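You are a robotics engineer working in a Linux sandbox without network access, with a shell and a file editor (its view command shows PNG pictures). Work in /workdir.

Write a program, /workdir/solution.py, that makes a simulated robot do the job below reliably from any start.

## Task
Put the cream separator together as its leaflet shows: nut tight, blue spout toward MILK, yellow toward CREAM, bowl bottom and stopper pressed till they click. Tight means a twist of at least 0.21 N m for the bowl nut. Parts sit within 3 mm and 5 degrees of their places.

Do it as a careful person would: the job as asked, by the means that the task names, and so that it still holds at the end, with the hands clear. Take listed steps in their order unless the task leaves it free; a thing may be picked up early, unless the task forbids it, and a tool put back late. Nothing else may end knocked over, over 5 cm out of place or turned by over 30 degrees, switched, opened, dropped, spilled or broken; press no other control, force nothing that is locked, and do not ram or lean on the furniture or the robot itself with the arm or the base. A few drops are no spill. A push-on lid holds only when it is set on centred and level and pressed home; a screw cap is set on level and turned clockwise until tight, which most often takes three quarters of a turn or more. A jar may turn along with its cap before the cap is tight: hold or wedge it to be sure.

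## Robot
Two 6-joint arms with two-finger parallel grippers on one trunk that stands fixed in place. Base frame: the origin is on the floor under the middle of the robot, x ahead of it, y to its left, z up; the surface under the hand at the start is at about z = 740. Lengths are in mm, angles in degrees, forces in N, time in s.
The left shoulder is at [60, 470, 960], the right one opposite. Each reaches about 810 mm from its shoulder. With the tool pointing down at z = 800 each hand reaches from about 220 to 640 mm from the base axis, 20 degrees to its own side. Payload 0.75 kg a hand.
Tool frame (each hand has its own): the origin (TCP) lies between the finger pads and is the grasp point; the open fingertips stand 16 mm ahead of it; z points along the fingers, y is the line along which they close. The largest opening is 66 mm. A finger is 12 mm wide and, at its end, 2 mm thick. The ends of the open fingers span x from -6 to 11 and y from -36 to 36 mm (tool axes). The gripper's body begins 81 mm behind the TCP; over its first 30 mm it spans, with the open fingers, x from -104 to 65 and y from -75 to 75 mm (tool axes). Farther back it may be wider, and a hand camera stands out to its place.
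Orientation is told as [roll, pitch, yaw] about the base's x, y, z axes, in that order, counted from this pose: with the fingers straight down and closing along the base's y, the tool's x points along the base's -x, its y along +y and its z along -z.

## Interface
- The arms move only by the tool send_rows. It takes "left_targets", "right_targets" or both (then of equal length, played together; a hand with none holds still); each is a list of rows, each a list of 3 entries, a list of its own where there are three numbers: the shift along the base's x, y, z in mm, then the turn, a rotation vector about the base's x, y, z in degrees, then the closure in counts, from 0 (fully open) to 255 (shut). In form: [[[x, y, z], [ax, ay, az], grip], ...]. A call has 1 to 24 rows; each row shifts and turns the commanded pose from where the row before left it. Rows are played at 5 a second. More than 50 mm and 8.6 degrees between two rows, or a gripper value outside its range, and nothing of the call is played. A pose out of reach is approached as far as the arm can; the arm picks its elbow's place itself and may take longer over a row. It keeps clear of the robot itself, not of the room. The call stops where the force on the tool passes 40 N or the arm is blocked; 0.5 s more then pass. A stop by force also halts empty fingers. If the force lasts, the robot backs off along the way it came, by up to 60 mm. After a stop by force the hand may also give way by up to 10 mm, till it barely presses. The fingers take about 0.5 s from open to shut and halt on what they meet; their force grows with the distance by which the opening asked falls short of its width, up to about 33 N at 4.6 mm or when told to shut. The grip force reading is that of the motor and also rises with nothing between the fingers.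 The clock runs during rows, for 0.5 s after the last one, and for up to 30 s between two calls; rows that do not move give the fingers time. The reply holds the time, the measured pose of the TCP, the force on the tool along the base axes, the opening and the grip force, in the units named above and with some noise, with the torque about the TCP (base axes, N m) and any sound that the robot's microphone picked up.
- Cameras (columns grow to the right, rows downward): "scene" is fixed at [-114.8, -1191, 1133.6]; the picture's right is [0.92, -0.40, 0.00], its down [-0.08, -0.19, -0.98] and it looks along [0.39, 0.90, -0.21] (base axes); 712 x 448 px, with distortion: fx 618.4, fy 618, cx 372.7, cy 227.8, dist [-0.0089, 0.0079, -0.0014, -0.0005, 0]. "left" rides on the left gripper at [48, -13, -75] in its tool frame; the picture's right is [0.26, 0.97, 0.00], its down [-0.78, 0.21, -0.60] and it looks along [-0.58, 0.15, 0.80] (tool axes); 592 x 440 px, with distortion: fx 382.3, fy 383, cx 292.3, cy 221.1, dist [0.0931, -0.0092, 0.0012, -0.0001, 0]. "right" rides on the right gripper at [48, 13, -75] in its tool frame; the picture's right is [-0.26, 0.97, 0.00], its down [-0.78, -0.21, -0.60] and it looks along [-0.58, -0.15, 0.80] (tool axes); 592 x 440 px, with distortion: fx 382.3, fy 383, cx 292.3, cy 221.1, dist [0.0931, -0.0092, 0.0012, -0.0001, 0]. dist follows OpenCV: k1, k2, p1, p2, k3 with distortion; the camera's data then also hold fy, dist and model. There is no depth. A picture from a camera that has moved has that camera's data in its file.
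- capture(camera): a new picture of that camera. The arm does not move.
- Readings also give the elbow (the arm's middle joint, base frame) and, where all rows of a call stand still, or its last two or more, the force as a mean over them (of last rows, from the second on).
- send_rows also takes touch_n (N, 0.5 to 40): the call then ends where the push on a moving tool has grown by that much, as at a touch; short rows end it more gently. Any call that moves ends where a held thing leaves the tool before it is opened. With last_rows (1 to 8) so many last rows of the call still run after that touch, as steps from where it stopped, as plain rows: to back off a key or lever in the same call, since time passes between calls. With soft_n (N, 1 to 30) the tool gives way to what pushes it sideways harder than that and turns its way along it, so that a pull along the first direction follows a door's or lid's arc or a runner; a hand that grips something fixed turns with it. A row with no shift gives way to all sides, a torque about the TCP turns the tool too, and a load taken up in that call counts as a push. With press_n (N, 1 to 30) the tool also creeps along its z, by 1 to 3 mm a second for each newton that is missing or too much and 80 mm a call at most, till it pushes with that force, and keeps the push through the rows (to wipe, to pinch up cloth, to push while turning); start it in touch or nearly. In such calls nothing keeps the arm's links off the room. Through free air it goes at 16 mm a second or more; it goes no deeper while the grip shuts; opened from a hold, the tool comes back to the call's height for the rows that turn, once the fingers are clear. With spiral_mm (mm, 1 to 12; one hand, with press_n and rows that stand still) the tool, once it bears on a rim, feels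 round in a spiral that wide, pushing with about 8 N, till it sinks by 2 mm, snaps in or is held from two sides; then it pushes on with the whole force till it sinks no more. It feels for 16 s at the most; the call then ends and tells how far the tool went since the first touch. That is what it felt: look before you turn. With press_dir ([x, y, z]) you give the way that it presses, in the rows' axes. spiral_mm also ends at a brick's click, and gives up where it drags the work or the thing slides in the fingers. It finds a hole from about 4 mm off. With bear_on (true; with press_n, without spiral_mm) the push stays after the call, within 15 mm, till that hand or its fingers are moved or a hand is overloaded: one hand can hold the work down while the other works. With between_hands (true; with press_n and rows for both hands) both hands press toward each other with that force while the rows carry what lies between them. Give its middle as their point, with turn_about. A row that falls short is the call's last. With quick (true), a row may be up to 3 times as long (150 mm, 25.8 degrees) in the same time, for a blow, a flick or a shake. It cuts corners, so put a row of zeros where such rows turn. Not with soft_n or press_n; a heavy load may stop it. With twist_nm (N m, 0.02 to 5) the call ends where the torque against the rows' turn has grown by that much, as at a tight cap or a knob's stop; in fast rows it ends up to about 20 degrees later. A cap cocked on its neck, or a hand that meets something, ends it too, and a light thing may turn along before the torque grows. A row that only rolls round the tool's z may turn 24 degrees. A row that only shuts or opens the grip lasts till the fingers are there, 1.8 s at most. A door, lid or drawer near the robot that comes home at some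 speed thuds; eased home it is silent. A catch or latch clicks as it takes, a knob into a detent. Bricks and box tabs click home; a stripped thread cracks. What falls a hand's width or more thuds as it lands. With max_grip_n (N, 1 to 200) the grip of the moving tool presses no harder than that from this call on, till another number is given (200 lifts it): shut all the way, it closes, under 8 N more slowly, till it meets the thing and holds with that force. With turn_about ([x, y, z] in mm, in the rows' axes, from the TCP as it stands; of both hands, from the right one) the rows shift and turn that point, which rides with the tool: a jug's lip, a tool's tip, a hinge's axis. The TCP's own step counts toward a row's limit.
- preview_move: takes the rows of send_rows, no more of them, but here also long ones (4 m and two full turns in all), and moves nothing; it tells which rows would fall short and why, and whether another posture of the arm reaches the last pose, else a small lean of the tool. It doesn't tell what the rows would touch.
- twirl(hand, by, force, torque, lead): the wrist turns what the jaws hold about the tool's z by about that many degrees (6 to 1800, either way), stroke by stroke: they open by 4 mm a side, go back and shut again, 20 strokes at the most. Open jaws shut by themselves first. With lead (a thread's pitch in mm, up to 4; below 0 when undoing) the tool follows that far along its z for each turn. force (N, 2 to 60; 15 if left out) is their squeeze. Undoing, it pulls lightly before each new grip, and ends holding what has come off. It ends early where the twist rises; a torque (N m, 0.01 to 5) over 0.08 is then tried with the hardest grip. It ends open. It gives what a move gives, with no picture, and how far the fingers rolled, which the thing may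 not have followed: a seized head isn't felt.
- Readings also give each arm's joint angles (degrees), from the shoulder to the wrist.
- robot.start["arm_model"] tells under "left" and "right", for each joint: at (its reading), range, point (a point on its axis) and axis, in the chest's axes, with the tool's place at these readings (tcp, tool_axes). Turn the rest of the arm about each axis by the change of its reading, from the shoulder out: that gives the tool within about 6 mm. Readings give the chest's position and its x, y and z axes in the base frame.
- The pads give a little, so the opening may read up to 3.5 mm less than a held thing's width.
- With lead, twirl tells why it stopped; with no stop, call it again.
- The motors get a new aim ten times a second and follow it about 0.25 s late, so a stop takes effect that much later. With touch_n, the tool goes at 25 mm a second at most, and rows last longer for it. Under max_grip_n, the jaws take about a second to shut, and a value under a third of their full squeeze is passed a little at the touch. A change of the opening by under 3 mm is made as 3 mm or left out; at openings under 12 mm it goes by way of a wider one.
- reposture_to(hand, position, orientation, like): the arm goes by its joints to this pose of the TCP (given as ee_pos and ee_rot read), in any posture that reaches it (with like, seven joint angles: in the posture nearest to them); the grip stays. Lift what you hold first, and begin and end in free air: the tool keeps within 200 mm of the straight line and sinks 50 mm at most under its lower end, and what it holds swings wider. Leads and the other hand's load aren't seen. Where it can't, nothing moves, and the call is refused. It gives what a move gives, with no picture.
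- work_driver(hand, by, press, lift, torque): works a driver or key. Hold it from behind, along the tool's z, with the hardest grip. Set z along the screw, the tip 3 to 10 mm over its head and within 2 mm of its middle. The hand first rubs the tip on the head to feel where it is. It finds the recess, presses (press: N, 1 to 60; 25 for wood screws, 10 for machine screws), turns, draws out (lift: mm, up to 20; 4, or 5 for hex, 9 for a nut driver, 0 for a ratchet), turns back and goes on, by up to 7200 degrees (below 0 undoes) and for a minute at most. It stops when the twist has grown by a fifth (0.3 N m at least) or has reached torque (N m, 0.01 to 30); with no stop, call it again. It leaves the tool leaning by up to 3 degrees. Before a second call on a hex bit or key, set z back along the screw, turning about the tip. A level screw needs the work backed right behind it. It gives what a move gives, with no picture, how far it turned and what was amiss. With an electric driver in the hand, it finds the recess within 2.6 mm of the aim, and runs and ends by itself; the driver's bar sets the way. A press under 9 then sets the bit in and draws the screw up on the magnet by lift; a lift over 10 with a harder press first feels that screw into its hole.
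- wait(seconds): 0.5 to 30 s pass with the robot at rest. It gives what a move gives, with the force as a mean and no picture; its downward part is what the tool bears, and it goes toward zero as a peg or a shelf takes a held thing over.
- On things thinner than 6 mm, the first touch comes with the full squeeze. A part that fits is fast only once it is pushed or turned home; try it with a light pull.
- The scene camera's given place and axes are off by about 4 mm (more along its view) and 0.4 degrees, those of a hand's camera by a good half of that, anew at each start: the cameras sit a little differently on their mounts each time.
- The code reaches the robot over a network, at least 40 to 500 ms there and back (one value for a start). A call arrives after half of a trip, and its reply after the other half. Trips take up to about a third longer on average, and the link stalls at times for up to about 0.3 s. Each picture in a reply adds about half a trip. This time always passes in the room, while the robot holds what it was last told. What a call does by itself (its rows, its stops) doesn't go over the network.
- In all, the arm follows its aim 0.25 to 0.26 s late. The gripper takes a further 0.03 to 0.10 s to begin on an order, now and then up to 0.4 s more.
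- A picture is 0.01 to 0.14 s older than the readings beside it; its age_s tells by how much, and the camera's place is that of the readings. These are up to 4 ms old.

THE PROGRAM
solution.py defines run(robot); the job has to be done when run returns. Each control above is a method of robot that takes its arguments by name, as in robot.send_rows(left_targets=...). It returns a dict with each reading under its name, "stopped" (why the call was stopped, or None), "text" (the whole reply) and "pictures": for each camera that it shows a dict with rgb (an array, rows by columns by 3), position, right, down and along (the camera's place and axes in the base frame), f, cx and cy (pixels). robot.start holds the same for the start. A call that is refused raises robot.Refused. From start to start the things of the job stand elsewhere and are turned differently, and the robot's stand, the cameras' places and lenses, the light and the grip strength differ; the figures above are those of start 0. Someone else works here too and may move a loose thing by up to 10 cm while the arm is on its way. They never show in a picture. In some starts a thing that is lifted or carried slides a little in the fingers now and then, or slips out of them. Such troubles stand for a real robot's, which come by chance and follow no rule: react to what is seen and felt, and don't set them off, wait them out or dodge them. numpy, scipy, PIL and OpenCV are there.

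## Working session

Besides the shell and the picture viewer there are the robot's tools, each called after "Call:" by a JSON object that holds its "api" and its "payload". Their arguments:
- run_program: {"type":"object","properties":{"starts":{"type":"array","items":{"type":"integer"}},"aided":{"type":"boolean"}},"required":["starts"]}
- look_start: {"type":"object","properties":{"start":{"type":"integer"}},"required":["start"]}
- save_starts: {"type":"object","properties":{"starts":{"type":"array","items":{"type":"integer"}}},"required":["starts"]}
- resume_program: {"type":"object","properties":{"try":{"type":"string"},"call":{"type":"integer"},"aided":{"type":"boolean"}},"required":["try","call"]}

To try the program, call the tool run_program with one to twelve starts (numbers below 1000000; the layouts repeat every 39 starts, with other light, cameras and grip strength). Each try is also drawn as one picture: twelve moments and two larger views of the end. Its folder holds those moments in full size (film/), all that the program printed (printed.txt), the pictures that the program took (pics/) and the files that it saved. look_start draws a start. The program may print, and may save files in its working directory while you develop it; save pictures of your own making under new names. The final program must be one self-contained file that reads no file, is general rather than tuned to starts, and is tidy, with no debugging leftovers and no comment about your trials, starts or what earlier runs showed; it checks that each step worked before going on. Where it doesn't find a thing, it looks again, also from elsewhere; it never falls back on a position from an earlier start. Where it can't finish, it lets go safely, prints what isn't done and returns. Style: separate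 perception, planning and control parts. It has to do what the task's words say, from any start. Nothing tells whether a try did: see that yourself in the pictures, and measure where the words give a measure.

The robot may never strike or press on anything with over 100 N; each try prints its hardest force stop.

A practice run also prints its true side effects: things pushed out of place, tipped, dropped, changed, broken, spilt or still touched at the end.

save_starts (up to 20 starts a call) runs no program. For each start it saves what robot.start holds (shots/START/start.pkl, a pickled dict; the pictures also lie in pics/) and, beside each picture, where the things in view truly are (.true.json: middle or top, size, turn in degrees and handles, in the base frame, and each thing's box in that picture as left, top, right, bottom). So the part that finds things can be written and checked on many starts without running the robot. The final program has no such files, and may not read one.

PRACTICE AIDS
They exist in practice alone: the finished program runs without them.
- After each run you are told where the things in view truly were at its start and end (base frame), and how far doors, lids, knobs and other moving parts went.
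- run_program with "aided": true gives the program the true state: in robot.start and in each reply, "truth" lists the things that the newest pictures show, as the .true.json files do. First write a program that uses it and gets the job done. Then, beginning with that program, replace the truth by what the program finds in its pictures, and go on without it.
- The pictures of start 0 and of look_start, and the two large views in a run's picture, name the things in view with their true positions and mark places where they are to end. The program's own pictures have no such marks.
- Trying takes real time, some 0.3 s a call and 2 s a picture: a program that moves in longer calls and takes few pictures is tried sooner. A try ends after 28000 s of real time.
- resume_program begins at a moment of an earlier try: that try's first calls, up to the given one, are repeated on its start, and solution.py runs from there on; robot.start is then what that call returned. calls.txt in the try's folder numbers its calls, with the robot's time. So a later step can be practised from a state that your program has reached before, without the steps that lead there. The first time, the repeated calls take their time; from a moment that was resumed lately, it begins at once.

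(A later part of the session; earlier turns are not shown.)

```bash
cd /workdir; cat src/20_pictures.py; cat src/25_scene.py
```

```text
# ======================================================================================
# Perception: one picture
# ======================================================================================

def camera_pose(data):
    return pose(data["position"], orthonormal(np.array([data["right"], data["down"], data["along"]]).T))


def sample(image, pixels):
    """The image's values at places between its pixels."""
    flat = np.nan_to_num(pixels.reshape(-1, 2)).astype(np.float32)
    sheet = np.resize(flat, (len(flat) // 1024 + 1, 1024, 2))
    values = cv2.remap(image, sheet, None, cv2.INTER_LINEAR, borderMode=cv2.BORDER_CONSTANT)
    return values.reshape(-1, *image.shape[2:])[:len(flat)].reshape(*pixels.shape[:-1], *image.shape[2:])


def grain(tone, usable, blur):
    """Per pixel: how clear an edge is there, up to 1, times the cosine and sine of twice its normal's angle."""
    dx, dy = cv2.Sobel(tone, -1, 1, 0) / 8, cv2.Sobel(tone, -1, 0, 1) / 8
    tensor = np.dstack([(dx * dx - dy * dy).sum(2), 2 * (dx * dy).sum(2)])
    tensor *= (usable / (np.linalg.norm(tensor, axis=2) + 25))[..., None]
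    return cv2.GaussianBlur(tensor, (0, 0), blur)


class Camera:
    """A hand camera: its lens, its place as the robot tells it, and its true place in the hand frame."""

    def __init__(self, model, data, tool):
        self.model = model
        self.focal, self.centre = np.array([data["f"], data["fy"]]), np.array([data["cx"], data["cy"]])
        self.distortion = data["dist"]
        self.told = inverse(tool) @ camera_pose(data)
        self.mount = inverse(FINGERTIPS) @ self.told

    def pixels(self, points):
        """Where points of the camera's frame show in the picture."""
        k1, k2, p1, p2, _ = self.distortion
        depth = np.maximum(points[..., 2], 1.0)
        x, y = points[..., 0] / depth, points[..., 1] / depth
        r = np.minimum(x * x + y * y, 3)
        k = 1 + k1 * r + k2 * r * r
        return np.stack([x * k + 2 * p1 * x * y + p2 * (r + 2 * x * x),
                         y * k + 2 * p2 * x * y + p1 * (r + 2 * y * y)], axis=-1) * self.focal + self.centre

    def find_mount(self, pictures):
        """Sets the camera's place by the fingers, in the mean of pictures that were taken with one opening."""
        mean = Picture(self, np.mean([p.rgb for p in pictures], axis=0), pictures[0].q, None)
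        hand, fingers = self.model.hand_pose(mean.q), finger_shape(pictures[0].opening)
        found = mean.fit(fingers, hand, spread(3, 3, 0.3, 0.3), twist_grid(*[steps(13, 1)] * 3))
        if found is None or found.support < 0.5:
            raise Trouble("a hand camera doesn't show its fingers")
        self.mount = inverse(found.relative)


@dataclass
class Sighting:
    """A shape's pose as one picture shows it, with the weight of that along the base frame's axes."""
    camera: Camera
    q: np.ndarray
    relative: np.ndarray
    weight: np.ndarray
    support: float
    share: float
    colour: np.ndarray = None

    @property
    def in_hand(self):
        return self.camera.mount @ self.relative

    @property
    def pose(self):
        return self.camera.model.hand_pose(self.q) @ self.in_hand


class Picture:
    def __init__(self, camera, rgb, q, opening):
        self.camera, self.rgb, self.q, self.opening = camera, rgb.astype(np.float32), q, opening
        self.tone = cv2.GaussianBlur(16 * np.sqrt(self.rgb + 8), (0, 0), 0.7)

    @classmethod
    def read(cls, camera, data, opening):
        q = camera.model.read_joints(camera_pose(data) @ inverse(camera.told))
        return cls(camera, data["rgb"], q, opening)

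    @property
    def eye(self):
        return self.camera.model.hand_pose(self.q) @ self.camera.mount

    @cached_property
    def usable(self):
        """1 where neither the fingers nor the picture's border are."""
        mask = np.ones(self.rgb.shape[:2], np.uint8)
        if self.opening is not None:
            for tip, root in apply(inverse(self.camera.mount), finger_corners(self.opening)):
                corners = np.concatenate([tip + (root - tip) * s for s in np.linspace(0, 1, 12)])
                pixels = self.camera.pixels(corners[corners[:, 2] > 8])
                cv2.fillConvexPoly(mask, cv2.convexHull(np.rint(pixels).astype(np.int32)), 0)
        return cv2.erode(mask, np.ones((7, 7)), borderValue=0).astype(np.float32)

    @cached_property
    def grain(self):
        return grain(self.tone, self.usable, 1.2)

    def pixels(self, points):
        return self.camera.pixels(apply(inverse(self.eye), points))

    def shows(self, points, others=()):
        """Which points are in the picture and not behind a finger or one of the other things."""
        eye = self.eye[:3, 3]
        seen = sample(self.usable, self.pixels(points)) > 0.5
        for other in others:
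            if seen.any():
                local = inverse(other.pose)
                seen[seen] = ~other.shape.hides(apply(local, points[seen]), apply(local, eye))
        return seen

    def _trace(self, points, directions, relative):
        """Pixels and edge normals of a contour, for one or many poses in the camera's frame."""
        pixels = self.camera.pixels(apply(relative, points))
        along = unit(self.camera.pixels(apply(relative, points + 0.2 * directions)) - pixels)
        return pixels, along[..., ::-1] * [1, -1]

    def agreement(self, points, directions, poses):
        """For each pose, how well the picture's edges run along the contour."""
        if len(poses) > 500:
            return np.concatenate([self.agreement(points, directions, half) for half in np.array_split(poses, 2)])
        pixels, normals = self._trace(points, directions, inverse(self.eye) @ poses)
        field = sample(self.grain, pixels)
        x, y = normals[..., 0], normals[..., 1]
        return (field[..., 0] * (x * x - y * y) + field[..., 1] * 2 * x * y).mean(axis=-1)

    def _edges(self, pixels, normals, window):
        """The offset along each normal, and the clearness, of the best edge within the window."""
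        offsets = np.arange(-window - 1, window + 1.01, 0.5)
        line, along = pixels[:, None] + offsets[:, None] * normals[:, None], normals[:, None, ::-1] * [1, -1]
        left, middle, right = (sample(self.tone, line + k * along) for k in (-1, 0, 1))
        profile = (left + middle + right) / 3
        slope = np.linalg.norm(profile[:, 2:] - profile[:, :-2], axis=2)
        before, here, after = slope[:, :-2], slope[:, 1:-1], slope[:, 2:]
        sideways = np.linalg.norm(right - left, axis=2)[:, 2:-2] / 2
        clear = ((here >= after) & (here > before)) * here ** 2 / (here ** 2 + 4 * sideways ** 2 + 36)
        best = np.arange(len(pixels)), (clear * np.exp(-2 * (offsets[2:-2] / window) ** 2)).argmax(axis=1)
        peak = 0.25 * (before - after)[best] / np.minimum((before - 2 * here + after)[best], -1e-6)
        return offsets[2:-2][best[1]] + np.clip(peak, -0.5, 0.5), clear[best]

    def contour(self, shape, at, spacing, others=None, **which):
        """The shape's contour with points some pixels apart, and the share of it that the picture shows."""
        eye = apply(inverse(at), self.eye[:3, 3])
        step = spacing * np.linalg.norm(eye - [0, 0, shape.height / 2]) / self.camera.focal[0]
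        points, directions = shape.contour(eye, step, **which)
        seen = self.shows(apply(at, points), others or ())
        if others is None:
            return points, directions, seen.mean()
        return points[seen], directions[seen], seen.mean()

    def fit(self, shape, guess, spread, tries=None, others=(), **which):
        """Lays a shape's contour on the picture's edges, from the best of the tried twists of the guess.

        The spread says how far the truth may be from that. Returns None where too little is in view.
        """
        if tries is not None:
            points, directions, _ = self.contour(shape, guess, 9, **which)
            poses = nudged(guess, tries)
            guess = poses[self.agreement(points, directions, poses).argmax()]
        at, eye = guess, self.eye
        prior = np.diag(1 / np.square(spread))
        for windows in ((4, 4, 3), (3, 2.5, 2.5)):
            points, directions, share = self.contour(shape, at, 3, others, **which)
            if len(points) < 12:
                return None
            for window in windows:
                relative = inverse(eye) @ at
                pixels, normals = self._trace(points, directions, relative)
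                offsets, clear = self._edges(pixels, normals, window)
                seen = apply(relative, points)
                scaled = normals * self.camera.focal / seen[:, 2:]
                push = np.c_[scaled, -(scaled * seen[:, :2]).sum(1) / seen[:, 2]] @ eye[:3, :3].T
                rows = np.c_[push, np.cross(points @ at[:3, :3].T, push)]
                trust = clear / (1 + (offsets / (0.22 * window)) ** 2)
                weight = rows.T @ (trust[:, None] * rows)
                pull = rows.T @ (trust * offsets) - prior @ difference(at, guess)
                at = nudged(at, np.linalg.solve(weight + prior, pull))
        support = float(np.mean(clear / (1 + (offsets / 0.9) ** 4)))
        return Sighting(self.camera, self.q, inverse(eye) @ at, weight, support, share)

    def colour(self, points):
        """The median colour at those of the points that the picture shows, or None."""
        points = points[self.shows(points)]
        return np.median(sample(self.rgb, self.pixels(points)), axis=0) if len(points) > 2 else None


class Plan:
    """A picture redrawn as its camera would see it if it looked straight down: level circles are round in it."""

    SIZE = 448

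    def __init__(self, picture):
        eye = picture.eye
        self.eye, self.height = eye[:3, 3], eye[2, 3] - TABLE
        self.cell = self.height / 260
        middle = self.eye[:2] + eye[:2, 2] * self.height / max(-eye[2, 2], 0.5)
        self.corner = middle - self.cell * self.SIZE / 2
        self.cells = np.dstack(np.meshgrid(*[np.arange(self.SIZE)] * 2)).astype(np.float32)
        self.pixels = picture.pixels(np.dstack([self.corner + self.cell * self.cells, np.full([self.SIZE] * 2, TABLE)]))
        field = grain(sample(picture.tone, self.pixels), sample(picture.usable, self.pixels), 0.8)
        across, down = np.meshgrid(*[2 * np.pi * fft.fftfreq(self.SIZE)] * 2)
        self.wave = np.hypot(across, down).astype(np.float32)
        self.spectrum = (fft.fft2(field[..., 0] + 1j * field[..., 1])
                         * np.exp(-2j * np.arctan2(down, across))).astype(np.complex64)

    def at_height(self, image, z):
        """An image of the plan, sampled where the points at height z above the table's cells show."""
        eye, scale = (self.eye[:2] - self.corner) / self.cell, self.height / (self.height - z)
        return sample(image, eye + (self.cells - eye) * scale)

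    def circle(self, radius, z):
        """For each cell: how well the edges run along a circle at that height above it."""
        phase = np.arange(0, 4.5, 0.002) * radius * self.height / (self.height - z) / self.cell
        kernel = special.jv(2, phase).astype(np.float32)[np.rint(self.wave / 0.002).astype(int)]
        return self.at_height(np.ascontiguousarray(-fft.ifft2(self.spectrum * kernel).real), z)

    def peaks(self, score, least, count):
        """The places of a score's highest peaks."""
        rows, columns = np.nonzero((score == cv2.dilate(score, np.ones((15, 15)))) & (score > least))
        best = np.argsort(-score[rows, columns])[:count]
        return self.corner + self.cell * np.c_[columns, rows][best]


# ======================================================================================
# Perception: finding the parts, and the arms' errors with them
# ======================================================================================

@dataclass(frozen=True)
class Kind:
    """How a thing is known: by its clearest circles, and by the colour along one more; each is (radius, height)."""
    count: int
    circles: tuple
    paint: tuple
    colour: object = lambda r, g, b: True
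    support: float = 0.55


KINDS = {
    "base": Kind(1, ((48, 66), (50.1, 57.9), (55.9, 57.9), (11.9, 68.9)), (53, 58), lambda r, g, b: b < r),
    "bottom": Kind(1, ((35.8, 19), (37.7, 16), (43, 8), (43, 0)), (25, 19), lambda r, g, b: g > 0.7 * r),
    "ring": Kind(1, ((38.3, 9.3), (43.4, 9.3)), (41, 4.9), lambda r, g, b: g < 0.6 * r),
    "disc": Kind(4, ((32.9, 0), (13.5, 22), (10.4, 22)), (26, 6.3)),
    "hood": Kind(1, ((41.9, 33.9), (18, 65), (10.6, 65)), (31, 43.5), lambda r, g, b: g > 0.65 * r),
    "nut": Kind(1, ((15.8, 14), (6.1, 14)), (11, 14)),
    "blue": Kind(1, ((45.8, 65), (49.1, 65), (54.9, 58)), (52.5, 58), lambda r, g, b: b > 0.95 * r),
    "yellow": Kind(1, ((45.8, 53), (49.1, 53), (54.9, 46)), (52.5, 46), lambda r, g, b: b < 0.8 * g and g > 0.65 * r),
    "chamber": Kind(1, ((55, 12.9), (27.1, 39), (25.4, 39)), (42, 13), lambda r, g, b: b > 0.45 * r),
    "float": Kind(1, ((22, 9.7), (22, 0), (5.9, 24)), (15, 9.8), lambda r, g, b: g < 0.62 * r),
    "can": Kind(1, ((64.9, 78), (62.4, 78)), (25, 16)),
    "holder": Kind(1, ((24, 22), (6.6, 22)), (15, 22), lambda r, g, b: g > 0.58 * r),
    "stopper": Kind(1, (), (9.3, 78), lambda r, g, b: r < 130, support=0.46),
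}

ALL_ROUND = np.arange(0, 360, 0.75) * DEG
KNOB = 78.0
STOPPER_RESTS = ((9.5, 91.3), (17.0, 84.5))
LYING_STOPPER = Shape(edges=[[(x0 - KNOB, side * r0, 0), (x1 - KNOB, side * r1, 0)] for side in (-1, 1)
                             for r0, x0, r1, x1 in ((9.2, 87, 9.2, 68), (4, 66, 4, 21), (6, 14, 6, 4), (0, 88, 8, 88))])


def circle_points(radius, z, count=24):
    angles = np.linspace(0, 2 * np.pi, count, endpoint=False)
    return np.c_[radius * np.cos(angles), radius * np.sin(angles), np.full(count, z)]


def axis_difference(a, b):
    """The twist that nudges b's origin and axis onto a's."""
    return np.concatenate([a[..., :3, 3] - b[..., :3, 3], np.cross(b[..., :3, 2], a[..., :3, 2])], axis=-1)


class Thing:
    """A thing at one place, with what is known of that place beforehand and the sightings of it there."""

    def __init__(self, kind, at, doubt):
        self.kind, self.shape = kind, SHAPES[kind]
        self.pose, self.anchor, self.doubt = at, at, doubt
        self.sightings = []
        self.placed = False

    @classmethod
    def on_table(cls, kind, at):
        if kind == "stopper":
            level = aimed(at, unit(at[:3, 2] * [1, 1, 0]))
            return cls(kind, pose(np.r_[at[:2, 3], TABLE + 10], level), spread(50, 3, 5, 20))
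        upright = pose(np.r_[at[:2, 3], TABLE + (4.5 if kind == "ring" else 0)], aimed(at, UP))
        return cls(kind, upright, spread(50, 5, 1) if kind == "ring" else spread(50, 0.1, 0.05))

    @property
    def place(self):
        return self.pose[:3, 3]

    @property
    def evidence(self):
        return sum((seen.support - 0.4) * seen.share for seen in self.sightings)


def stopper_guesses(picture, plan):
    """Poses of a lying stopper whose knob would be one of the dark, colourless spots."""
    red, _, blue = cv2.split(cv2.GaussianBlur(picture.rgb, (0, 0), 1.5))
    dull = np.clip((190 - red - 2 * np.abs(red - blue)) / 70, 0, 1) * np.clip(6 * blue / (red + 1) - 1.6, 0, 1)
    dull = plan.at_height(sample(dull * picture.usable, plan.pixels), 12)
    spot, around = (cv2.GaussianBlur(dull, (0, 0), size / plan.cell) for size in (4, 14))
    points, directions = LYING_STOPPER.contour(np.zeros(3), 4)
    tries = twist_grid(steps(6, 1.5), steps(6, 1.5), about_z=np.arange(0, 360, 2.5) * DEG)
    for place in plan.peaks(spot - around, 0.15, 4):
        poses = nudged(pose(np.r_[place, TABLE + 12]), tries)
        scores = picture.agreement(points, directions, poses)
        scores += 0.6 * sample(spot, (poses[:, :2, 3] - plan.corner) / plan.cell)
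        for height, tilt in STOPPER_RESTS if scores.max() > 0.45 else ():
            knob = poses[scores.argmax()]
            knob = nudged(knob, np.r_[(knob[:3, 3] - plan.eye) * (12 - height) / plan.height, 0, 0, 0])
            yield from knob @ turn(2, steps(6, 3) * DEG) @ turn(1, tilt * DEG) @ shift(z=-KNOB)


def detect(picture, kinds, rough, known=()):
    """The things of these kinds that stand on the table in the picture, as (kind, sighting).

    With rough, the camera's pose is still some millimetres and degrees off.
    """
    plan, found = Plan(picture), []
    for kind in kinds:
        looks, shape = KINDS[kind], SHAPES[kind]
        if kind == "stopper":
            guesses, doubt, tries = stopper_guesses(picture, plan), spread(5, 8, 3, 5) if rough else spread(5, 1.5, 1.5, 5), None
        else:
            score = np.mean([plan.circle(*circle) for circle in looks.circles], axis=0)
            guesses = [Thing.on_table(kind, pose(np.r_[place, 0])).pose
                       for place in plan.peaks(score, 0.17, looks.count + 2)]
            doubt = spread(5, 8, 3) if rough else spread(5, 5 if kind == "ring" else 1.5, 0.7)
        for guess in guesses:
            if kind != "stopper":
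                ray = (guess[:3, 3] - plan.eye) / -plan.height
                tries = twist_grid(*[steps(1.5, 1.5)] * 2, steps(12 if rough else 4.5 * (kind == "ring"), 1.5))
                tries[:, :2] += tries[:, 2:3] * ray[:2]
            seen = picture.fit(shape, guess, doubt, tries, known, edges=False)
            if seen is not None and seen.support > looks.support:
                seen.colour = picture.colour(apply(seen.pose, circle_points(*looks.paint)))
                if seen.colour is not None and looks.colour(*seen.colour):
                    found.append((kind, seen))
    accepted, standing = [], list(known)
    for kind, seen in sorted(found, key=lambda f: -f[1].support - 0.002 * SHAPES[f[0]].radius):
        points, _, share = picture.contour(SHAPES[kind], seen.pose, 6, standing, edges=False)
        points = apply(seen.pose, points)
        if share > 0.4 and all(np.percentile(other.shape.distance(apply(inverse(other.pose), points)), 10) > 0
                               for other in standing):
            accepted.append((kind, seen))
            standing.append(Thing(kind, seen.pose, None))
    return accepted


def best_turn(shape, at, pictures, turns):
    """The pose turned about its axis so that the edges of its blocks fit best, and how well they then do."""
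    points, directions = shape.contour(np.array([0, 0, 1e5]), 3, rims=False)
    poses = at @ turn(2, turns)
    scores = np.array([picture.agreement(points, directions, poses) for picture in pictures])
    best = (np.maximum(scores, 0) ** 2).sum(axis=0).argmax()
    return poses[best], scores[:, best].max()


def milk_heading(base, pictures):
    """The way that the label's blue arrow points: square to the line of the base's two tabs. None if not seen."""
    at, _ = best_turn(base.shape, base.pose, pictures, np.arange(0, 180, 0.5) * DEG)
    blueness = {}
    for angle in np.array([41, 139, -41, -139]) * DEG:
        arrow = np.array([[50.3 * np.cos(a), 50.3 * np.sin(a), z]
                          for a in angle + steps(1, 1) * DEG for z in (21, 22, 23)])
        for picture in pictures:
            points = apply(at, arrow)
            facing = unit(picture.eye[:3, 3] - points[4]) @ (at[:3, :3] @ [np.cos(angle), np.sin(angle), 0])
            if facing > 0.2 and picture.shows(points, [base]).all():
                red, _, blue = picture.colour(points)
                blueness[angle] = max(blueness.get(angle, 0), blue / red * (red < 130))
    angle = max(blueness, key=blueness.get, default=None)
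    return None if blueness.get(angle, 0) < 0.62 else heading(at[:3, 1] * np.sign(angle))


def find_leaflet(base, pictures):
    """The leaflet that stands behind the base, by its foot and its slanting sides."""
    at = pose(base.place + [200, 0, 0])
    for edges, tries in (([[(0, -170, 1), (0, 170, 1)]], twist_grid(steps(70, 2), about_z=steps(12, 0.5) * DEG)),
                         ([[(0, y, 1), (80, y, 158)] for y in (-210, 210)], twist_grid(y=steps(90, 2)))):
        poses = nudged(at, tries)
        contour = Shape(edges=edges).contour(np.zeros(3), 8)
        at = poses[sum(np.maximum(picture.agreement(*contour, poses), 0) ** 2 for picture in pictures).argmax()]
    return Thing("leaflet", at, None)


class Scene:
    """What stands where. Every sighting also serves to work out the arms' errors."""

    FLOOR = np.diag(spread(0.2, 0.3, 0.25, 0.25) ** 2)

    def __init__(self, cameras):
        self.cameras = cameras
        self.things = []
        self.former = []
        self.fixtures = []

    def all_of(self, kind):
        return [thing for thing in self.things if thing.kind == kind]

    def remove(self, thing):
        if thing in self.things:
            self.things.remove(thing)
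            self.former.append(thing)

    def missing(self):
        return [kind for kind, looks in KINDS.items() if len(self.all_of(kind)) < looks.count]

    def take_in(self, picture, kinds, rough=False):
        """Adds the things of these kinds that the picture shows."""
        for kind, seen in detect(picture, kinds, rough, [thing for thing in self.things if thing.kind not in kinds]):
            near = [thing for thing in self.all_of(kind)
                    if np.linalg.norm((thing.place - seen.pose[:3, 3])[:2]) < (45 if rough else 10)]
            if not near:
                near.append(Thing.on_table(kind, seen.pose))
                self.things += near
            near[0].sightings.append(seen)

    def sight(self, picture, thing, held=(), reach=3.0):
        """Fits a thing near where it is thought to be."""
        others = [other for other in [*self.things, *held] if other is not thing
                  and np.linalg.norm(other.place - thing.place) < 350]
        tries = twist_grid(*[steps(reach, reach / 4)] * 2)
        return picture.fit(thing.shape, thing.pose, spread(3, 2, 1, 3), tries, others, edges=False)

    def check(self, picture, held=()):
        """Adds the picture's sightings of the known things; returns those that should show in it but don't."""
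        gone = []
        for thing in self.things:
            middle = apply(inverse(picture.eye) @ thing.pose, np.array([0, 0, thing.shape.height / 2]))
            if 40 < middle[2] < 450 and np.hypot(*middle[:2]) < middle[2] + thing.shape.radius:
                seen = self.sight(picture, thing, held)
                if seen is not None and seen.share > 0.15 and seen.support > KINDS[thing.kind].support - 0.05:
                    thing.sightings.append(seen)
                elif seen is not None and seen.share > 0.6 and seen.support < 0.35:
                    gone.append(thing)
        return gone

    def keep_best(self):
        self.things = [thing for kind, looks in KINDS.items()
                       for thing in sorted(self.all_of(kind), key=lambda t: -t.evidence)[:looks.count]]

    def survey(self, pictures):
        """Finds all things anew: first roughly, then with the arms' errors known from that."""
        for rough in (True, False):
            self.things = []
            for picture in pictures:
                self.take_in(picture, KINDS, rough)
            self.keep_best()
            self.adjust(12)
        for thing in self.all_of("blue") + self.all_of("yellow"):
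            thing.pose, _ = best_turn(thing.shape, thing.pose, pictures, ALL_ROUND)

    def adjust(self, rounds=4):
        """Fits the arms' errors and the things' poses to all sightings."""
        things = [thing for thing in self.things + self.former if thing.sightings]
        size = len(ArmModel.SPREAD)
        first = size * len(self.cameras)
        prior = 1 / np.concatenate([ArmModel.SPREAD] * len(self.cameras) + [t.doubt for t in things]) ** 2
        for done in range(rounds):
            normal = np.diag(prior)
            pull = -prior * np.concatenate([camera.model.errors for camera in self.cameras]
                                           + [axis_difference(t.pose, t.anchor) for t in things])
            for n, camera in enumerate(self.cameras):
                pairs = [(k, seen) for k, thing in enumerate(things) for seen in thing.sightings
                         if seen.camera is camera]
                if not pairs:
                    continue
                q = np.array([seen.q for _, seen in pairs])
                poses = camera.model.hand_pose(q) @ np.array([seen.in_hand for _, seen in pairs])
                twists = camera.model.error_twists(q)
                twists[..., :3] += np.cross(twists[..., 3:], poses[:, None, :3, 3])
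                for (k, seen), at, twist in zip(pairs, poses, twists):
                    miss = axis_difference(at, things[k].pose)
                    weight = seen.weight @ np.linalg.inv(3 * np.eye(6) + self.FLOOR @ seen.weight)
                    weight = weight / (1 + miss @ weight @ miss / (12 * 3.0 ** max(rounds - 5 - done, 0)))
                    rows = np.c_[twist.T, -np.eye(6)]
                    columns = np.r_[n * size:(n + 1) * size, first + 6 * k:first + 6 * k + 6]
                    normal[np.ix_(columns, columns)] += rows.T @ weight @ rows
                    pull[columns] -= rows.T @ weight @ miss
            step = np.linalg.solve(normal, pull)
            for camera, change in zip(self.cameras, step[:first].reshape(-1, size)):
                camera.model.errors += change
            for thing, change in zip(things, step[first:].reshape(-1, 6)):
                axis = thing.pose[:3, 2]
                thing.pose = nudged(thing.pose, np.r_[change[:3], change[3:] - (change[3:] @ axis) * axis])
```

```bash
cd /workdir; cat src/30_planning.py; cat dev/e4.py; cat dev/e5.py; cat dev/t11.py; cat dev/lib.py
```

```text
# ======================================================================================
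# Planning: grips, views and routes
# ======================================================================================

@dataclass(frozen=True)
class Grip:
    """How a part is taken: by its wall at a radius, or (radius 0) across its axis.

    The fingertips go down to the height tip and the fingers' middle crosses the part at the height middle.
    The hand comes in with the opening wide, finds the part to measure width, and lets go with narrow.
    """
    radius: float
    tip: float
    middle: float
    width: float
    wide: float
    narrow: float


GRIPS = {
    "bottom": Grip(0, 42, 54, 19.8, 44, 36),
    "ring": Grip(40.85, 1.2, 3.5, 5.1, 22, 13),
    "disc": Grip(0, 15, 19, 27, 48, 38),
    "hood": Grip(0, 55.5, 60.5, 36, 56, 48),
    "nut": Grip(0, 3.5, 8.5, 31.6, 52, 44),
    "blue": Grip(47.7, 59, 62.5, 3.8, 22, 12),
    "yellow": Grip(47.7, 47, 50.5, 3.8, 22, 12),
    "chamber": Grip(0, 21, 30, 55.2, 66, 66),
    "float": Grip(0, 12, 18, 11.8, 32, 20),
    "can": Grip(63.65, 60, 70, 2.5, 24, 14),
    "stopper": Grip(0, 0, KNOB, 18.4, 38, 32),
}

TURNS = np.arange(0, 360, 10) * DEG
APPROACH = 60.0


def holds(kind):
    """The hand's possible poses on a part, each with its cost."""
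    grip = GRIPS[kind]
    if kind == "stopper":
        return [(abs(tilt - 55) / 25, shift(z=KNOB) @ pointing_down(0, tilt * DEG) @ turn(2, roll) @ shift(z=5))
                for tilt in range(40, 76, 5) for roll in (0, np.pi)]
    found = []
    for tilt in np.array([0, 5, -5, 10, -10, 15, -15, 20, -20, 25, 30, 35, 40]) * DEG:
        depth = (grip.middle - grip.tip - 3.0 * abs(np.sin(tilt))) / np.cos(tilt)
        for side in (1, -1) if grip.radius else (0,):
            hand = shift(0, side * grip.radius, grip.middle) @ pointing_down(0, tilt) @ shift(z=depth)
            cost = abs(tilt) / (25 * DEG) + (tilt / (20 * DEG)) ** 2
            found += [(cost, turn(2, angle) @ hand) for angle in (TURNS if SHAPES[kind].blocks else [0])]
    return found


@cache
def hand_points(opening):
    """Points over the fingers, the camera and the gripper's body, and the room that each needs about it."""
    levels = np.array([0, 0.04, 0.08, 0.13, 0.2, 0.3, 0.4, 0.55, 0.7, 0.85, 1, 1.25])[:, None, None]
    fingers = np.concatenate([tip + (root - tip) * levels for tip, root in finger_corners(opening)])
    fingers = np.concatenate([fingers, (fingers + np.roll(fingers, 1, axis=1)) / 2]).reshape(-1, 3)
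    body = twist_grid(np.linspace(-103, 56, 8), np.linspace(-70, 70, 7), [-102, -130])[:, :3]
    body = np.vstack([body, twist_grid([35, 55], [-25, 0, 25], -90)[:, :3]])
    wrist = twist_grid(z=[-160, -190, -216])[:, :3]
    return (np.vstack([fingers, body, wrist]),
            np.r_[np.zeros(len(fingers)), np.full(len(body), 8.0), np.full(len(wrist), 48.0)])


@cache
def part_points(kind):
    shape = SHAPES[kind]
    points = [circle_points(r, z, int(8 + r / 3)) for r, z in shape.outline[:-1]]
    points += [twist_grid(np.linspace(*block[:2], 4), block[2:4], block[4:6])[:, :3] for block in shape.blocks]
    return np.vstack(points)


def strain(model, q):
    """The cost of postures: high near a joint's end and with the forearm rolled, infinite out of reach."""
    room = model.room(q) / DEG
    cost = np.maximum(1 - room / 22, 0) ** 2 * 3 + np.nan_to_num(q[..., 3] / (75 * DEG)) ** 2
    return np.where(room > 4, cost + np.nan_to_num(q[..., 5] / (200 * DEG)) ** 2, np.inf)


def cheapest(costs, extra):
    """The index and total of the least cost, where extra(index) is worked out only while it can matter."""
    best, least = None, np.inf
    for index in np.argsort(costs):
        if costs[index] >= least:
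            break
        total = costs[index] + extra(index)
        if total < least:
            best, least = index, total
    return best, least


def squeeze(gap, least, ample):
    """The cost of passing something by this gap."""
    return np.inf if gap < least else 3 * max(1 - (gap - least) / (ample - least), 0) ** 2


@dataclass
class Goal:
    """Where a part is to go, from how far above it comes down, and whether its turn about its axis matters."""
    pose: np.ndarray
    above: float
    keyed: bool


@dataclass
class Carry:
    """One arm's way to take a part to a goal: the hand's poses on the part as it lies and as it ends."""
    cost: float
    side: str
    pick: np.ndarray
    place: np.ndarray


class Planner:
    """Plans among a set of things. A load is a held part's kind and its pose in the hand frame."""

    def __init__(self, cameras, things):
        self.cameras = cameras
        self.things = list(things)

    def gaps(self, side, q, opening, load=None, close=()):
        """For each posture, the least distance of arm and load from anything. The close things may come nearer."""
        model = self.cameras[side].model
        points, needs = hand_points(round(opening))
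        if load is not None:
            carried = apply(load[1], part_points(load[0]))
            points, needs = np.vstack([points, carried]), np.r_[needs, np.zeros(len(carried))]
        forearm = apply(model.frames(q)[3], twist_grid(z=-np.arange(40, 280, 40))[:, :3])
        points = np.concatenate([apply(model.hand_pose(q), points), forearm], axis=1)
        needs = np.r_[needs, np.full(forearm.shape[1], 40.0)]
        x, y, z = np.moveaxis(points, -1, 0)
        gaps = np.minimum(z - TABLE + (8 if close else 0), np.maximum(x - 185, z - 845))
        gaps = np.minimum(gaps, np.maximum(np.hypot(x - model.shoulder[0], np.abs(y) - abs(model.shoulder[1])) - 95,
                                           z - 1010))
        for thing in self.things:
            middle = apply(thing.pose, np.array([0, 0, thing.shape.height / 2]))
            reach = np.hypot(thing.shape.radius, thing.shape.height / 2) + 40 + needs
            near = ((points - middle) ** 2).sum(axis=-1) < reach ** 2
            if near.any():
                distance = thing.shape.distance(apply(inverse(thing.pose), points[near]))
                gaps[near] = np.minimum(gaps[near], distance + (8 if thing in close else 0))
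        return (gaps - needs).min(axis=1)

    def _best_turn(self, side, part, hold, turns, moves, opening, close):
        """The cheapest turn of a hold about the part's axis, where the hand also makes the moves from it."""
        model = self.cameras[side].model
        q = model.joints(np.stack([move(hand) for hand in [part @ turn(2, turns) @ hold] for move in moves], axis=1))
        smooth = np.abs(np.diff(q, axis=1)).max(axis=(1, 2)) < 60 * DEG
        costs = np.where(smooth, strain(model, q).max(axis=1), np.inf)
        index, cost = cheapest(costs, lambda k: squeeze(self.gaps(side, q[k], opening, close=close).min(), 4, 9))
        return (None if index is None else turn(2, turns[index]) @ hold), cost

    def pick(self, side, thing, hold):
        turns = np.zeros(1) if thing.shape.blocks else TURNS
        if thing.kind == "stopper":
            turns = heading(thing.pose[2, :2]) + np.pi + steps(15, 5) * DEG
        moves = [lambda hand: shift(z=20) @ hand] + [lambda hand, back=back: hand @ shift(z=-back)
                                                     for back in (0, 15, 35, APPROACH)]
        close = [thing] + [other for other in self.things if other.kind == "rest" and thing.kind == "ring"]
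        return self._best_turn(side, thing.pose, hold, turns, moves, GRIPS[thing.kind].wide, close)

    def place(self, side, kind, goal, hold):
        turns = np.zeros(1) if goal.keyed else TURNS
        if kind == "stopper" and goal.pose[2, 2] < 0.5:
            turns = heading(goal.pose[2, :2]) + np.pi + steps(15, 5) * DEG
        moves = [lambda hand, up=up: shift(z=up * goal.above) @ hand for up in (1, 0.6, 0.3, 0)]
        moves += [lambda hand, back=back: hand @ shift(z=-back) for back in (20, 45)]
        final = Thing(kind, goal.pose, None)
        close = [thing for thing in self.things if thing.placed] + [final]
        return self._best_turn(side, goal.pose, hold, turns, moves, GRIPS[kind].narrow, close)

    def carry(self, thing, goal, sides=HANDS):
        """The best way for one arm to take the thing to the goal, or None."""
        options = [(cost, side, hold) for side in sides for cost, hold in holds(thing.kind)]
        rest = Planner(self.cameras, [other for other in self.things if other is not thing])
        carries = {}

        def extra(index):
            cost, side, hold = options[index]
            pick, pick_cost = self.pick(side, thing, hold)
            if pick is None:
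                return np.inf
            place, place_cost = rest.place(side, thing.kind, goal, hold)
            carries[index] = Carry(cost + pick_cost + place_cost, side, pick, place)
            return pick_cost + place_cost

        return carries.get(cheapest([option[0] for option in options], extra)[0])

    def route(self, side, start, end, opening, load=None):
        """Postures that lead from start to end clear of everything."""
        model = self.cameras[side].model
        ends = self.gaps(side, np.array([start, end]), opening, load)
        routes = [[end]]
        for lift, tuck in itertools.product((30, 70, 120, 180, 250, 330), (1, 0.8, 0.55)):
            hands = model.hand_pose(np.array([start, end]))
            level = hands[:, 2, 3].min() + lift
            up, down = (self._raised(model, hand, level, 1) for hand in hands)
            inner = [self._raised(model, hand, level, tuck) for hand in hands] if tuck < 1 else []
            routes += [[up, *inner, down, end], [up, *inner[:1], end], [*inner[1:], down, end]]
        routes = [np.array([start, *route]) for route in routes]
        routes = [route for route in routes if (model.room(route[1:-1]) > 2 * DEG).all()]
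        lengths = [np.linalg.norm(np.diff(route, axis=0) * [3, 3, 2, 1, 1, 0.5], axis=1).sum() for route in routes]

        def extra(index):
            q = np.vstack([np.linspace(a, b, int(np.abs((b - a) * [3, 3, 2, 1, 1, 0.7]).max() / (4 * DEG)) + 2)
                           for a, b in zip(routes[index], routes[index][1:])])
            tips = model.hand_pose(q)[:, :3, 3]
            eased = np.min([gap + 0.25 * np.linalg.norm(tips - tip, axis=1) - 2
                            for gap, tip in zip(ends, tips[[0, -1]])], axis=0)
            return 4 * squeeze((self.gaps(side, q, opening, load) - np.minimum(eased, 24)).min(), -10, 0)

        index, _ = cheapest(lengths, extra)
        if index is None:
            raise Trouble(f"the {side} arm has no clear way")
        return routes[index][1:]

    @staticmethod
    def _raised(model, hand, level, tuck):
        """The posture with the hand raised to a level, and drawn in as far as asked or needed."""
        wrist = apply(hand, np.array([0, 0, -model.tool - FINGERTIPS[2, 3]])) - model.shoulder
        height = wrist[2] + max(level - hand[2, 3], 0)
        out = np.hypot(*wrist[:2])
        farthest = np.sqrt(max(max(np.linalg.norm(wrist), 575) ** 2 - height ** 2, 0))
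        scale = min(max(tuck, min(270 / out, 1)), farthest / out)
        return model.joints(shift(*(wrist[:2] * (scale - 1)), height - wrist[2]) @ hand)

    def view(self, postures, point, distance, shun=()):
        """The side and posture for a good look at a point, from the arms' postures; not from near the shunned places."""
        options = []
        for side, start in postures.items():
            camera = self.cameras[side]
            lens = camera.mount[:3, 3]
            ray = unit([-10, 0, 0] - lens)
            facing = inverse(aimed(np.eye(4), -ray))
            slants = np.array([np.eye(4)] + [turn(2, a) @ turn(1, s * DEG) for a in TURNS[::4] for s in (15, 30)])
            frames = (pose(point) @ slants @ shift(z=distance))[:, None] @ turn(2, TURNS[::2])
            frames = frames.reshape(-1, 4, 4)
            q = camera.model.joints(frames @ facing @ pose(-lens))
            costs = strain(camera.model, q) + 12 * (1 - frames[:, 2, 2]) + 0.3 * np.abs(q - start).sum(axis=1)
            for place in shun:
                costs += 3 * np.exp(-((frames[:, :3, 3] - place) ** 2).sum(axis=1) / 90 ** 2)
            options += [(cost, side, posture, frame[:3, 3]) for cost, posture, frame in zip(costs, q, frames)
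                        if np.isfinite(cost)]
        patch = point + np.vstack([circle_points(25, 0, 8), np.zeros(3)])

        def extra(index):
            _, side, q, eye = options[index]
            hidden = np.zeros(len(patch), bool)
            for thing in self.things:
                local = inverse(thing.pose)
                if 20 < np.linalg.norm((thing.place - point)[:2]) < 200:
                    hidden |= thing.shape.hides(apply(local, patch), apply(local, eye))
            return 5 * hidden.mean() + squeeze(self.gaps(side, q[None], 66)[0], 15, 30)

        index, _ = cheapest([option[0] for option in options], extra)
        return None if index is None else options[index][1:3]

def run(robot):
    w=Worker(robot); w.survey()
    note('survey',missing=w.scene.missing(),milk=w.milk,things=[(t.kind,t.place.round(),len(t.sightings)) for t in w.scene.things],leaflet=w.scene.fixtures[0].place-w.base.place)
    save(w,'survey')
    step=STEPS[0]; th=w.scene.all_of('bottom')[0]; goal=seat_of(step,w.base,np.pi/2)
    c=w.planner.carry(th,goal); w.take(th,c); arm=w.arm
    at=goal.pose@c.place@inverse(c.pick)
    part=aimed(arm.pose@w.load[1],UP)
    H=lambda z: w.hand_for(pose(w.base.place+z*UP,aimed(goal.pose@c.place@w.load[1],UP)))
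    w.travel(arm.model.joints(H(step.seat+goal.above))); note('hover',miss=difference(arm.pose,H(step.seat+goal.above)))
    w.inspect()
    for z in (step.entry+7,step.entry+2):
        arm.line(H(z)); note('down',z=z,miss=difference(arm.pose,H(z)),f=arm.reading('ft_force'))
    save(w,'entry')
    for z in (78,74,72,70,69):
        arm.line(H(z),free=False); note('down',z=z,miss=difference(arm.pose,H(z)),f=arm.reading('ft_force'),qlead=arm.lead)
    for k in range(14):
        arm.refresh(); cmd=arm.model.read_pose(arm.q+arm.lead)
        st=arm.command(arm.model.read_joints(shift(z=-3)@cmd)[None])
        note('push',miss=difference(arm.pose,H(69)),f=arm.reading('ft_force'),tq=arm.reading('wrist_torque'),qlead=arm.lead,q=arm.q)
        if st or arm.reading('ft_force')[2]>33: break
    w.inspect()
    arm.line(shift(z=0.5)@arm.pose); note('eased',f=arm.reading('ft_force'),qlead=arm.lead)
    arm.set_opening(66); w.load=None; arm.line(arm.pose@shift(z=-60)); w.picture()

def run(robot):
    link=Link(robot); a=Arm(link,'right'); log=[]
    q0=np.array([35,30,66,0,80,0])*DEG
    a.swing([q0]); c=a.q+a.lead
    def go(tag,new,n=1,hold=0):
        nonlocal c
        T=a.model.read_pose(np.linspace(c,new,n+1)); rows=[]
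        for x,y in zip(T,T[1:]):
            d=difference(y,x); rows.append([d[:3].tolist(),(d[3:]/DEG).tolist(),0])
        rows+=[[[0,0,0],[0,0,0],0]]*hold
        r=link.call('send_rows',right_targets=rows); c=new
        log.append((tag,c.copy(),a._read_joints(),np.delete(r['right_joint angles'],2),r['time_s'],r['right_ft_force'],r['right_wrist_torque']))
    def wait(tag,s):
        r=link.call('wait',seconds=s); log.append((tag,c.copy(),a._read_joints(),np.delete(r['right_joint angles'],2),r['time_s'],r['right_ft_force'],r['right_wrist_torque']))
    st=np.array([.08,.2,.2,.12,.12,.1])*DEG
    for sg in (1,-1,1,-1):
        for k in range(20): go('stair',c+sg*st)
    for amp in (3,1,-4,-1):
        go('step',c+amp*DEG*np.ones(6))
        for s in (.5,.5,1,3): wait('wait',s)
    rng=np.random.default_rng(0)
    for k in range(70):
        go('rand',c+rng.normal(size=6)*st*5-.1*(c-q0),hold=0 if k<35 else 3)
    for sg in (1,-1):
        for k in range(12): go('ramp',c+sg*DEG*np.array([1,1.5,-1.5,1,1,1]),n=2)
    pickle.dump(log,open('log.pkl','wb'))
from lib import *
def joint_log(run,side):
    C=calls(run); st=pickle.load(open('shots/7/start.pkl','rb')); m=ArmModel(st['arm_model'][side],np.array(st['chest position']))
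    cmd=None; out=[]
    for n,control,a,r in C:
        if control!='send_rows': continue
        if side+'_targets' not in a:
            if cmd is None: cmd=read_pose(r,side)
            continue
        if cmd is None: cmd=read_pose(st,side)
        path=[]
        for d,w,g in a[side+'_targets']: cmd=nudged(cmd,np.r_[d,np.array(w)*DEG]); path.append(cmd)
        if r['stopped']: cmd=read_pose(r,side)
        out.append((n,m.read_joints(np.array(path)),m.read_joints(cmd),m.read_joints(read_pose(r,side)),r))
    return m,out
if __name__=='__main__':
    m,L=joint_log(sys.argv[1],sys.argv[2]); pc,pq=L[0][2:4]
    for n,path,c,q,r in L:
        print(n,len(path),'dcmd',(c-pc)/DEG,'dq',(q-pq)/DEG,'lead',(c-q)/DEG,'q',(q/DEG).round()[1:3]); pc,pq=c,q
import sys,glob,pickle,json,time
sys.path.insert(0,'/workdir/dev')
from sheet import sheet
from prof import NAMES, objects
for f in sorted(glob.glob('/workdir/src/*.py')):
    exec(compile(open(f).read(),f,'exec'))
np.set_printoptions(precision=2,suppress=True,linewidth=220)
def truth(s):
    T={}
    for f in glob.glob(f'/workdir/shots/{s%39}/pics/*.true.json'):
        for t in json.load(open(f))['things']: T[(t['name'],tuple(t['centre']))]=t
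    return list(T.values())
def read_pose(st,h):
    return pose(st[h+'_ee_pos'],Rotation.from_euler('xyz',st[h+'_ee_rot'],degrees=True).as_matrix())@pointing_down()
def load(path):
    L=pickle.load(open(path,'rb')); st=L['start']; cams={}
    for h in HANDS:
        cams[h]=Camera(ArmModel(st['arm_model'][h],np.array(st['chest position'])),st['pictures'][h],read_pose(st,h))
    P=[Picture.read(cams[e['cam']],e['pic'],e['state'][e['cam']+'_opening']) for e in L['log'] if 'pic' in e]
    return L,cams,P
def draw(p,items,s=1,mask=False):
    im=p.rgb.astype(np.uint8)
    if mask: im=im.copy(); im[p.usable==0,2]=120
    im=cv2.resize(im,None,fx=s,fy=s,interpolation=cv2.INTER_CUBIC)
    for it in items:
        shape,at=it[:2]; col=it[2] if len(it)>2 else (0,255,255)
        X,_,_=p.contour(shape,at,4,())
        for u,v in (p.pixels(apply(at,X))+.5)*s-.5: cv2.circle(im,(int(round(u)),int(round(v))),1 if s>2 else 0,col,-1)
    return im[::-1,::-1]
exec(compile(open('/workdir/dev/harness.py').read(),'harness','exec'))
def note(what,draw=None,**k): print(what,k)
def calls(run):
    f=open(glob.glob(f'/workdir/runs/{run}*')[0]+'/calls.pkl','rb'); out=[]
    while True:
        try: out.append(pickle.load(f))
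        except EOFError: return out
```

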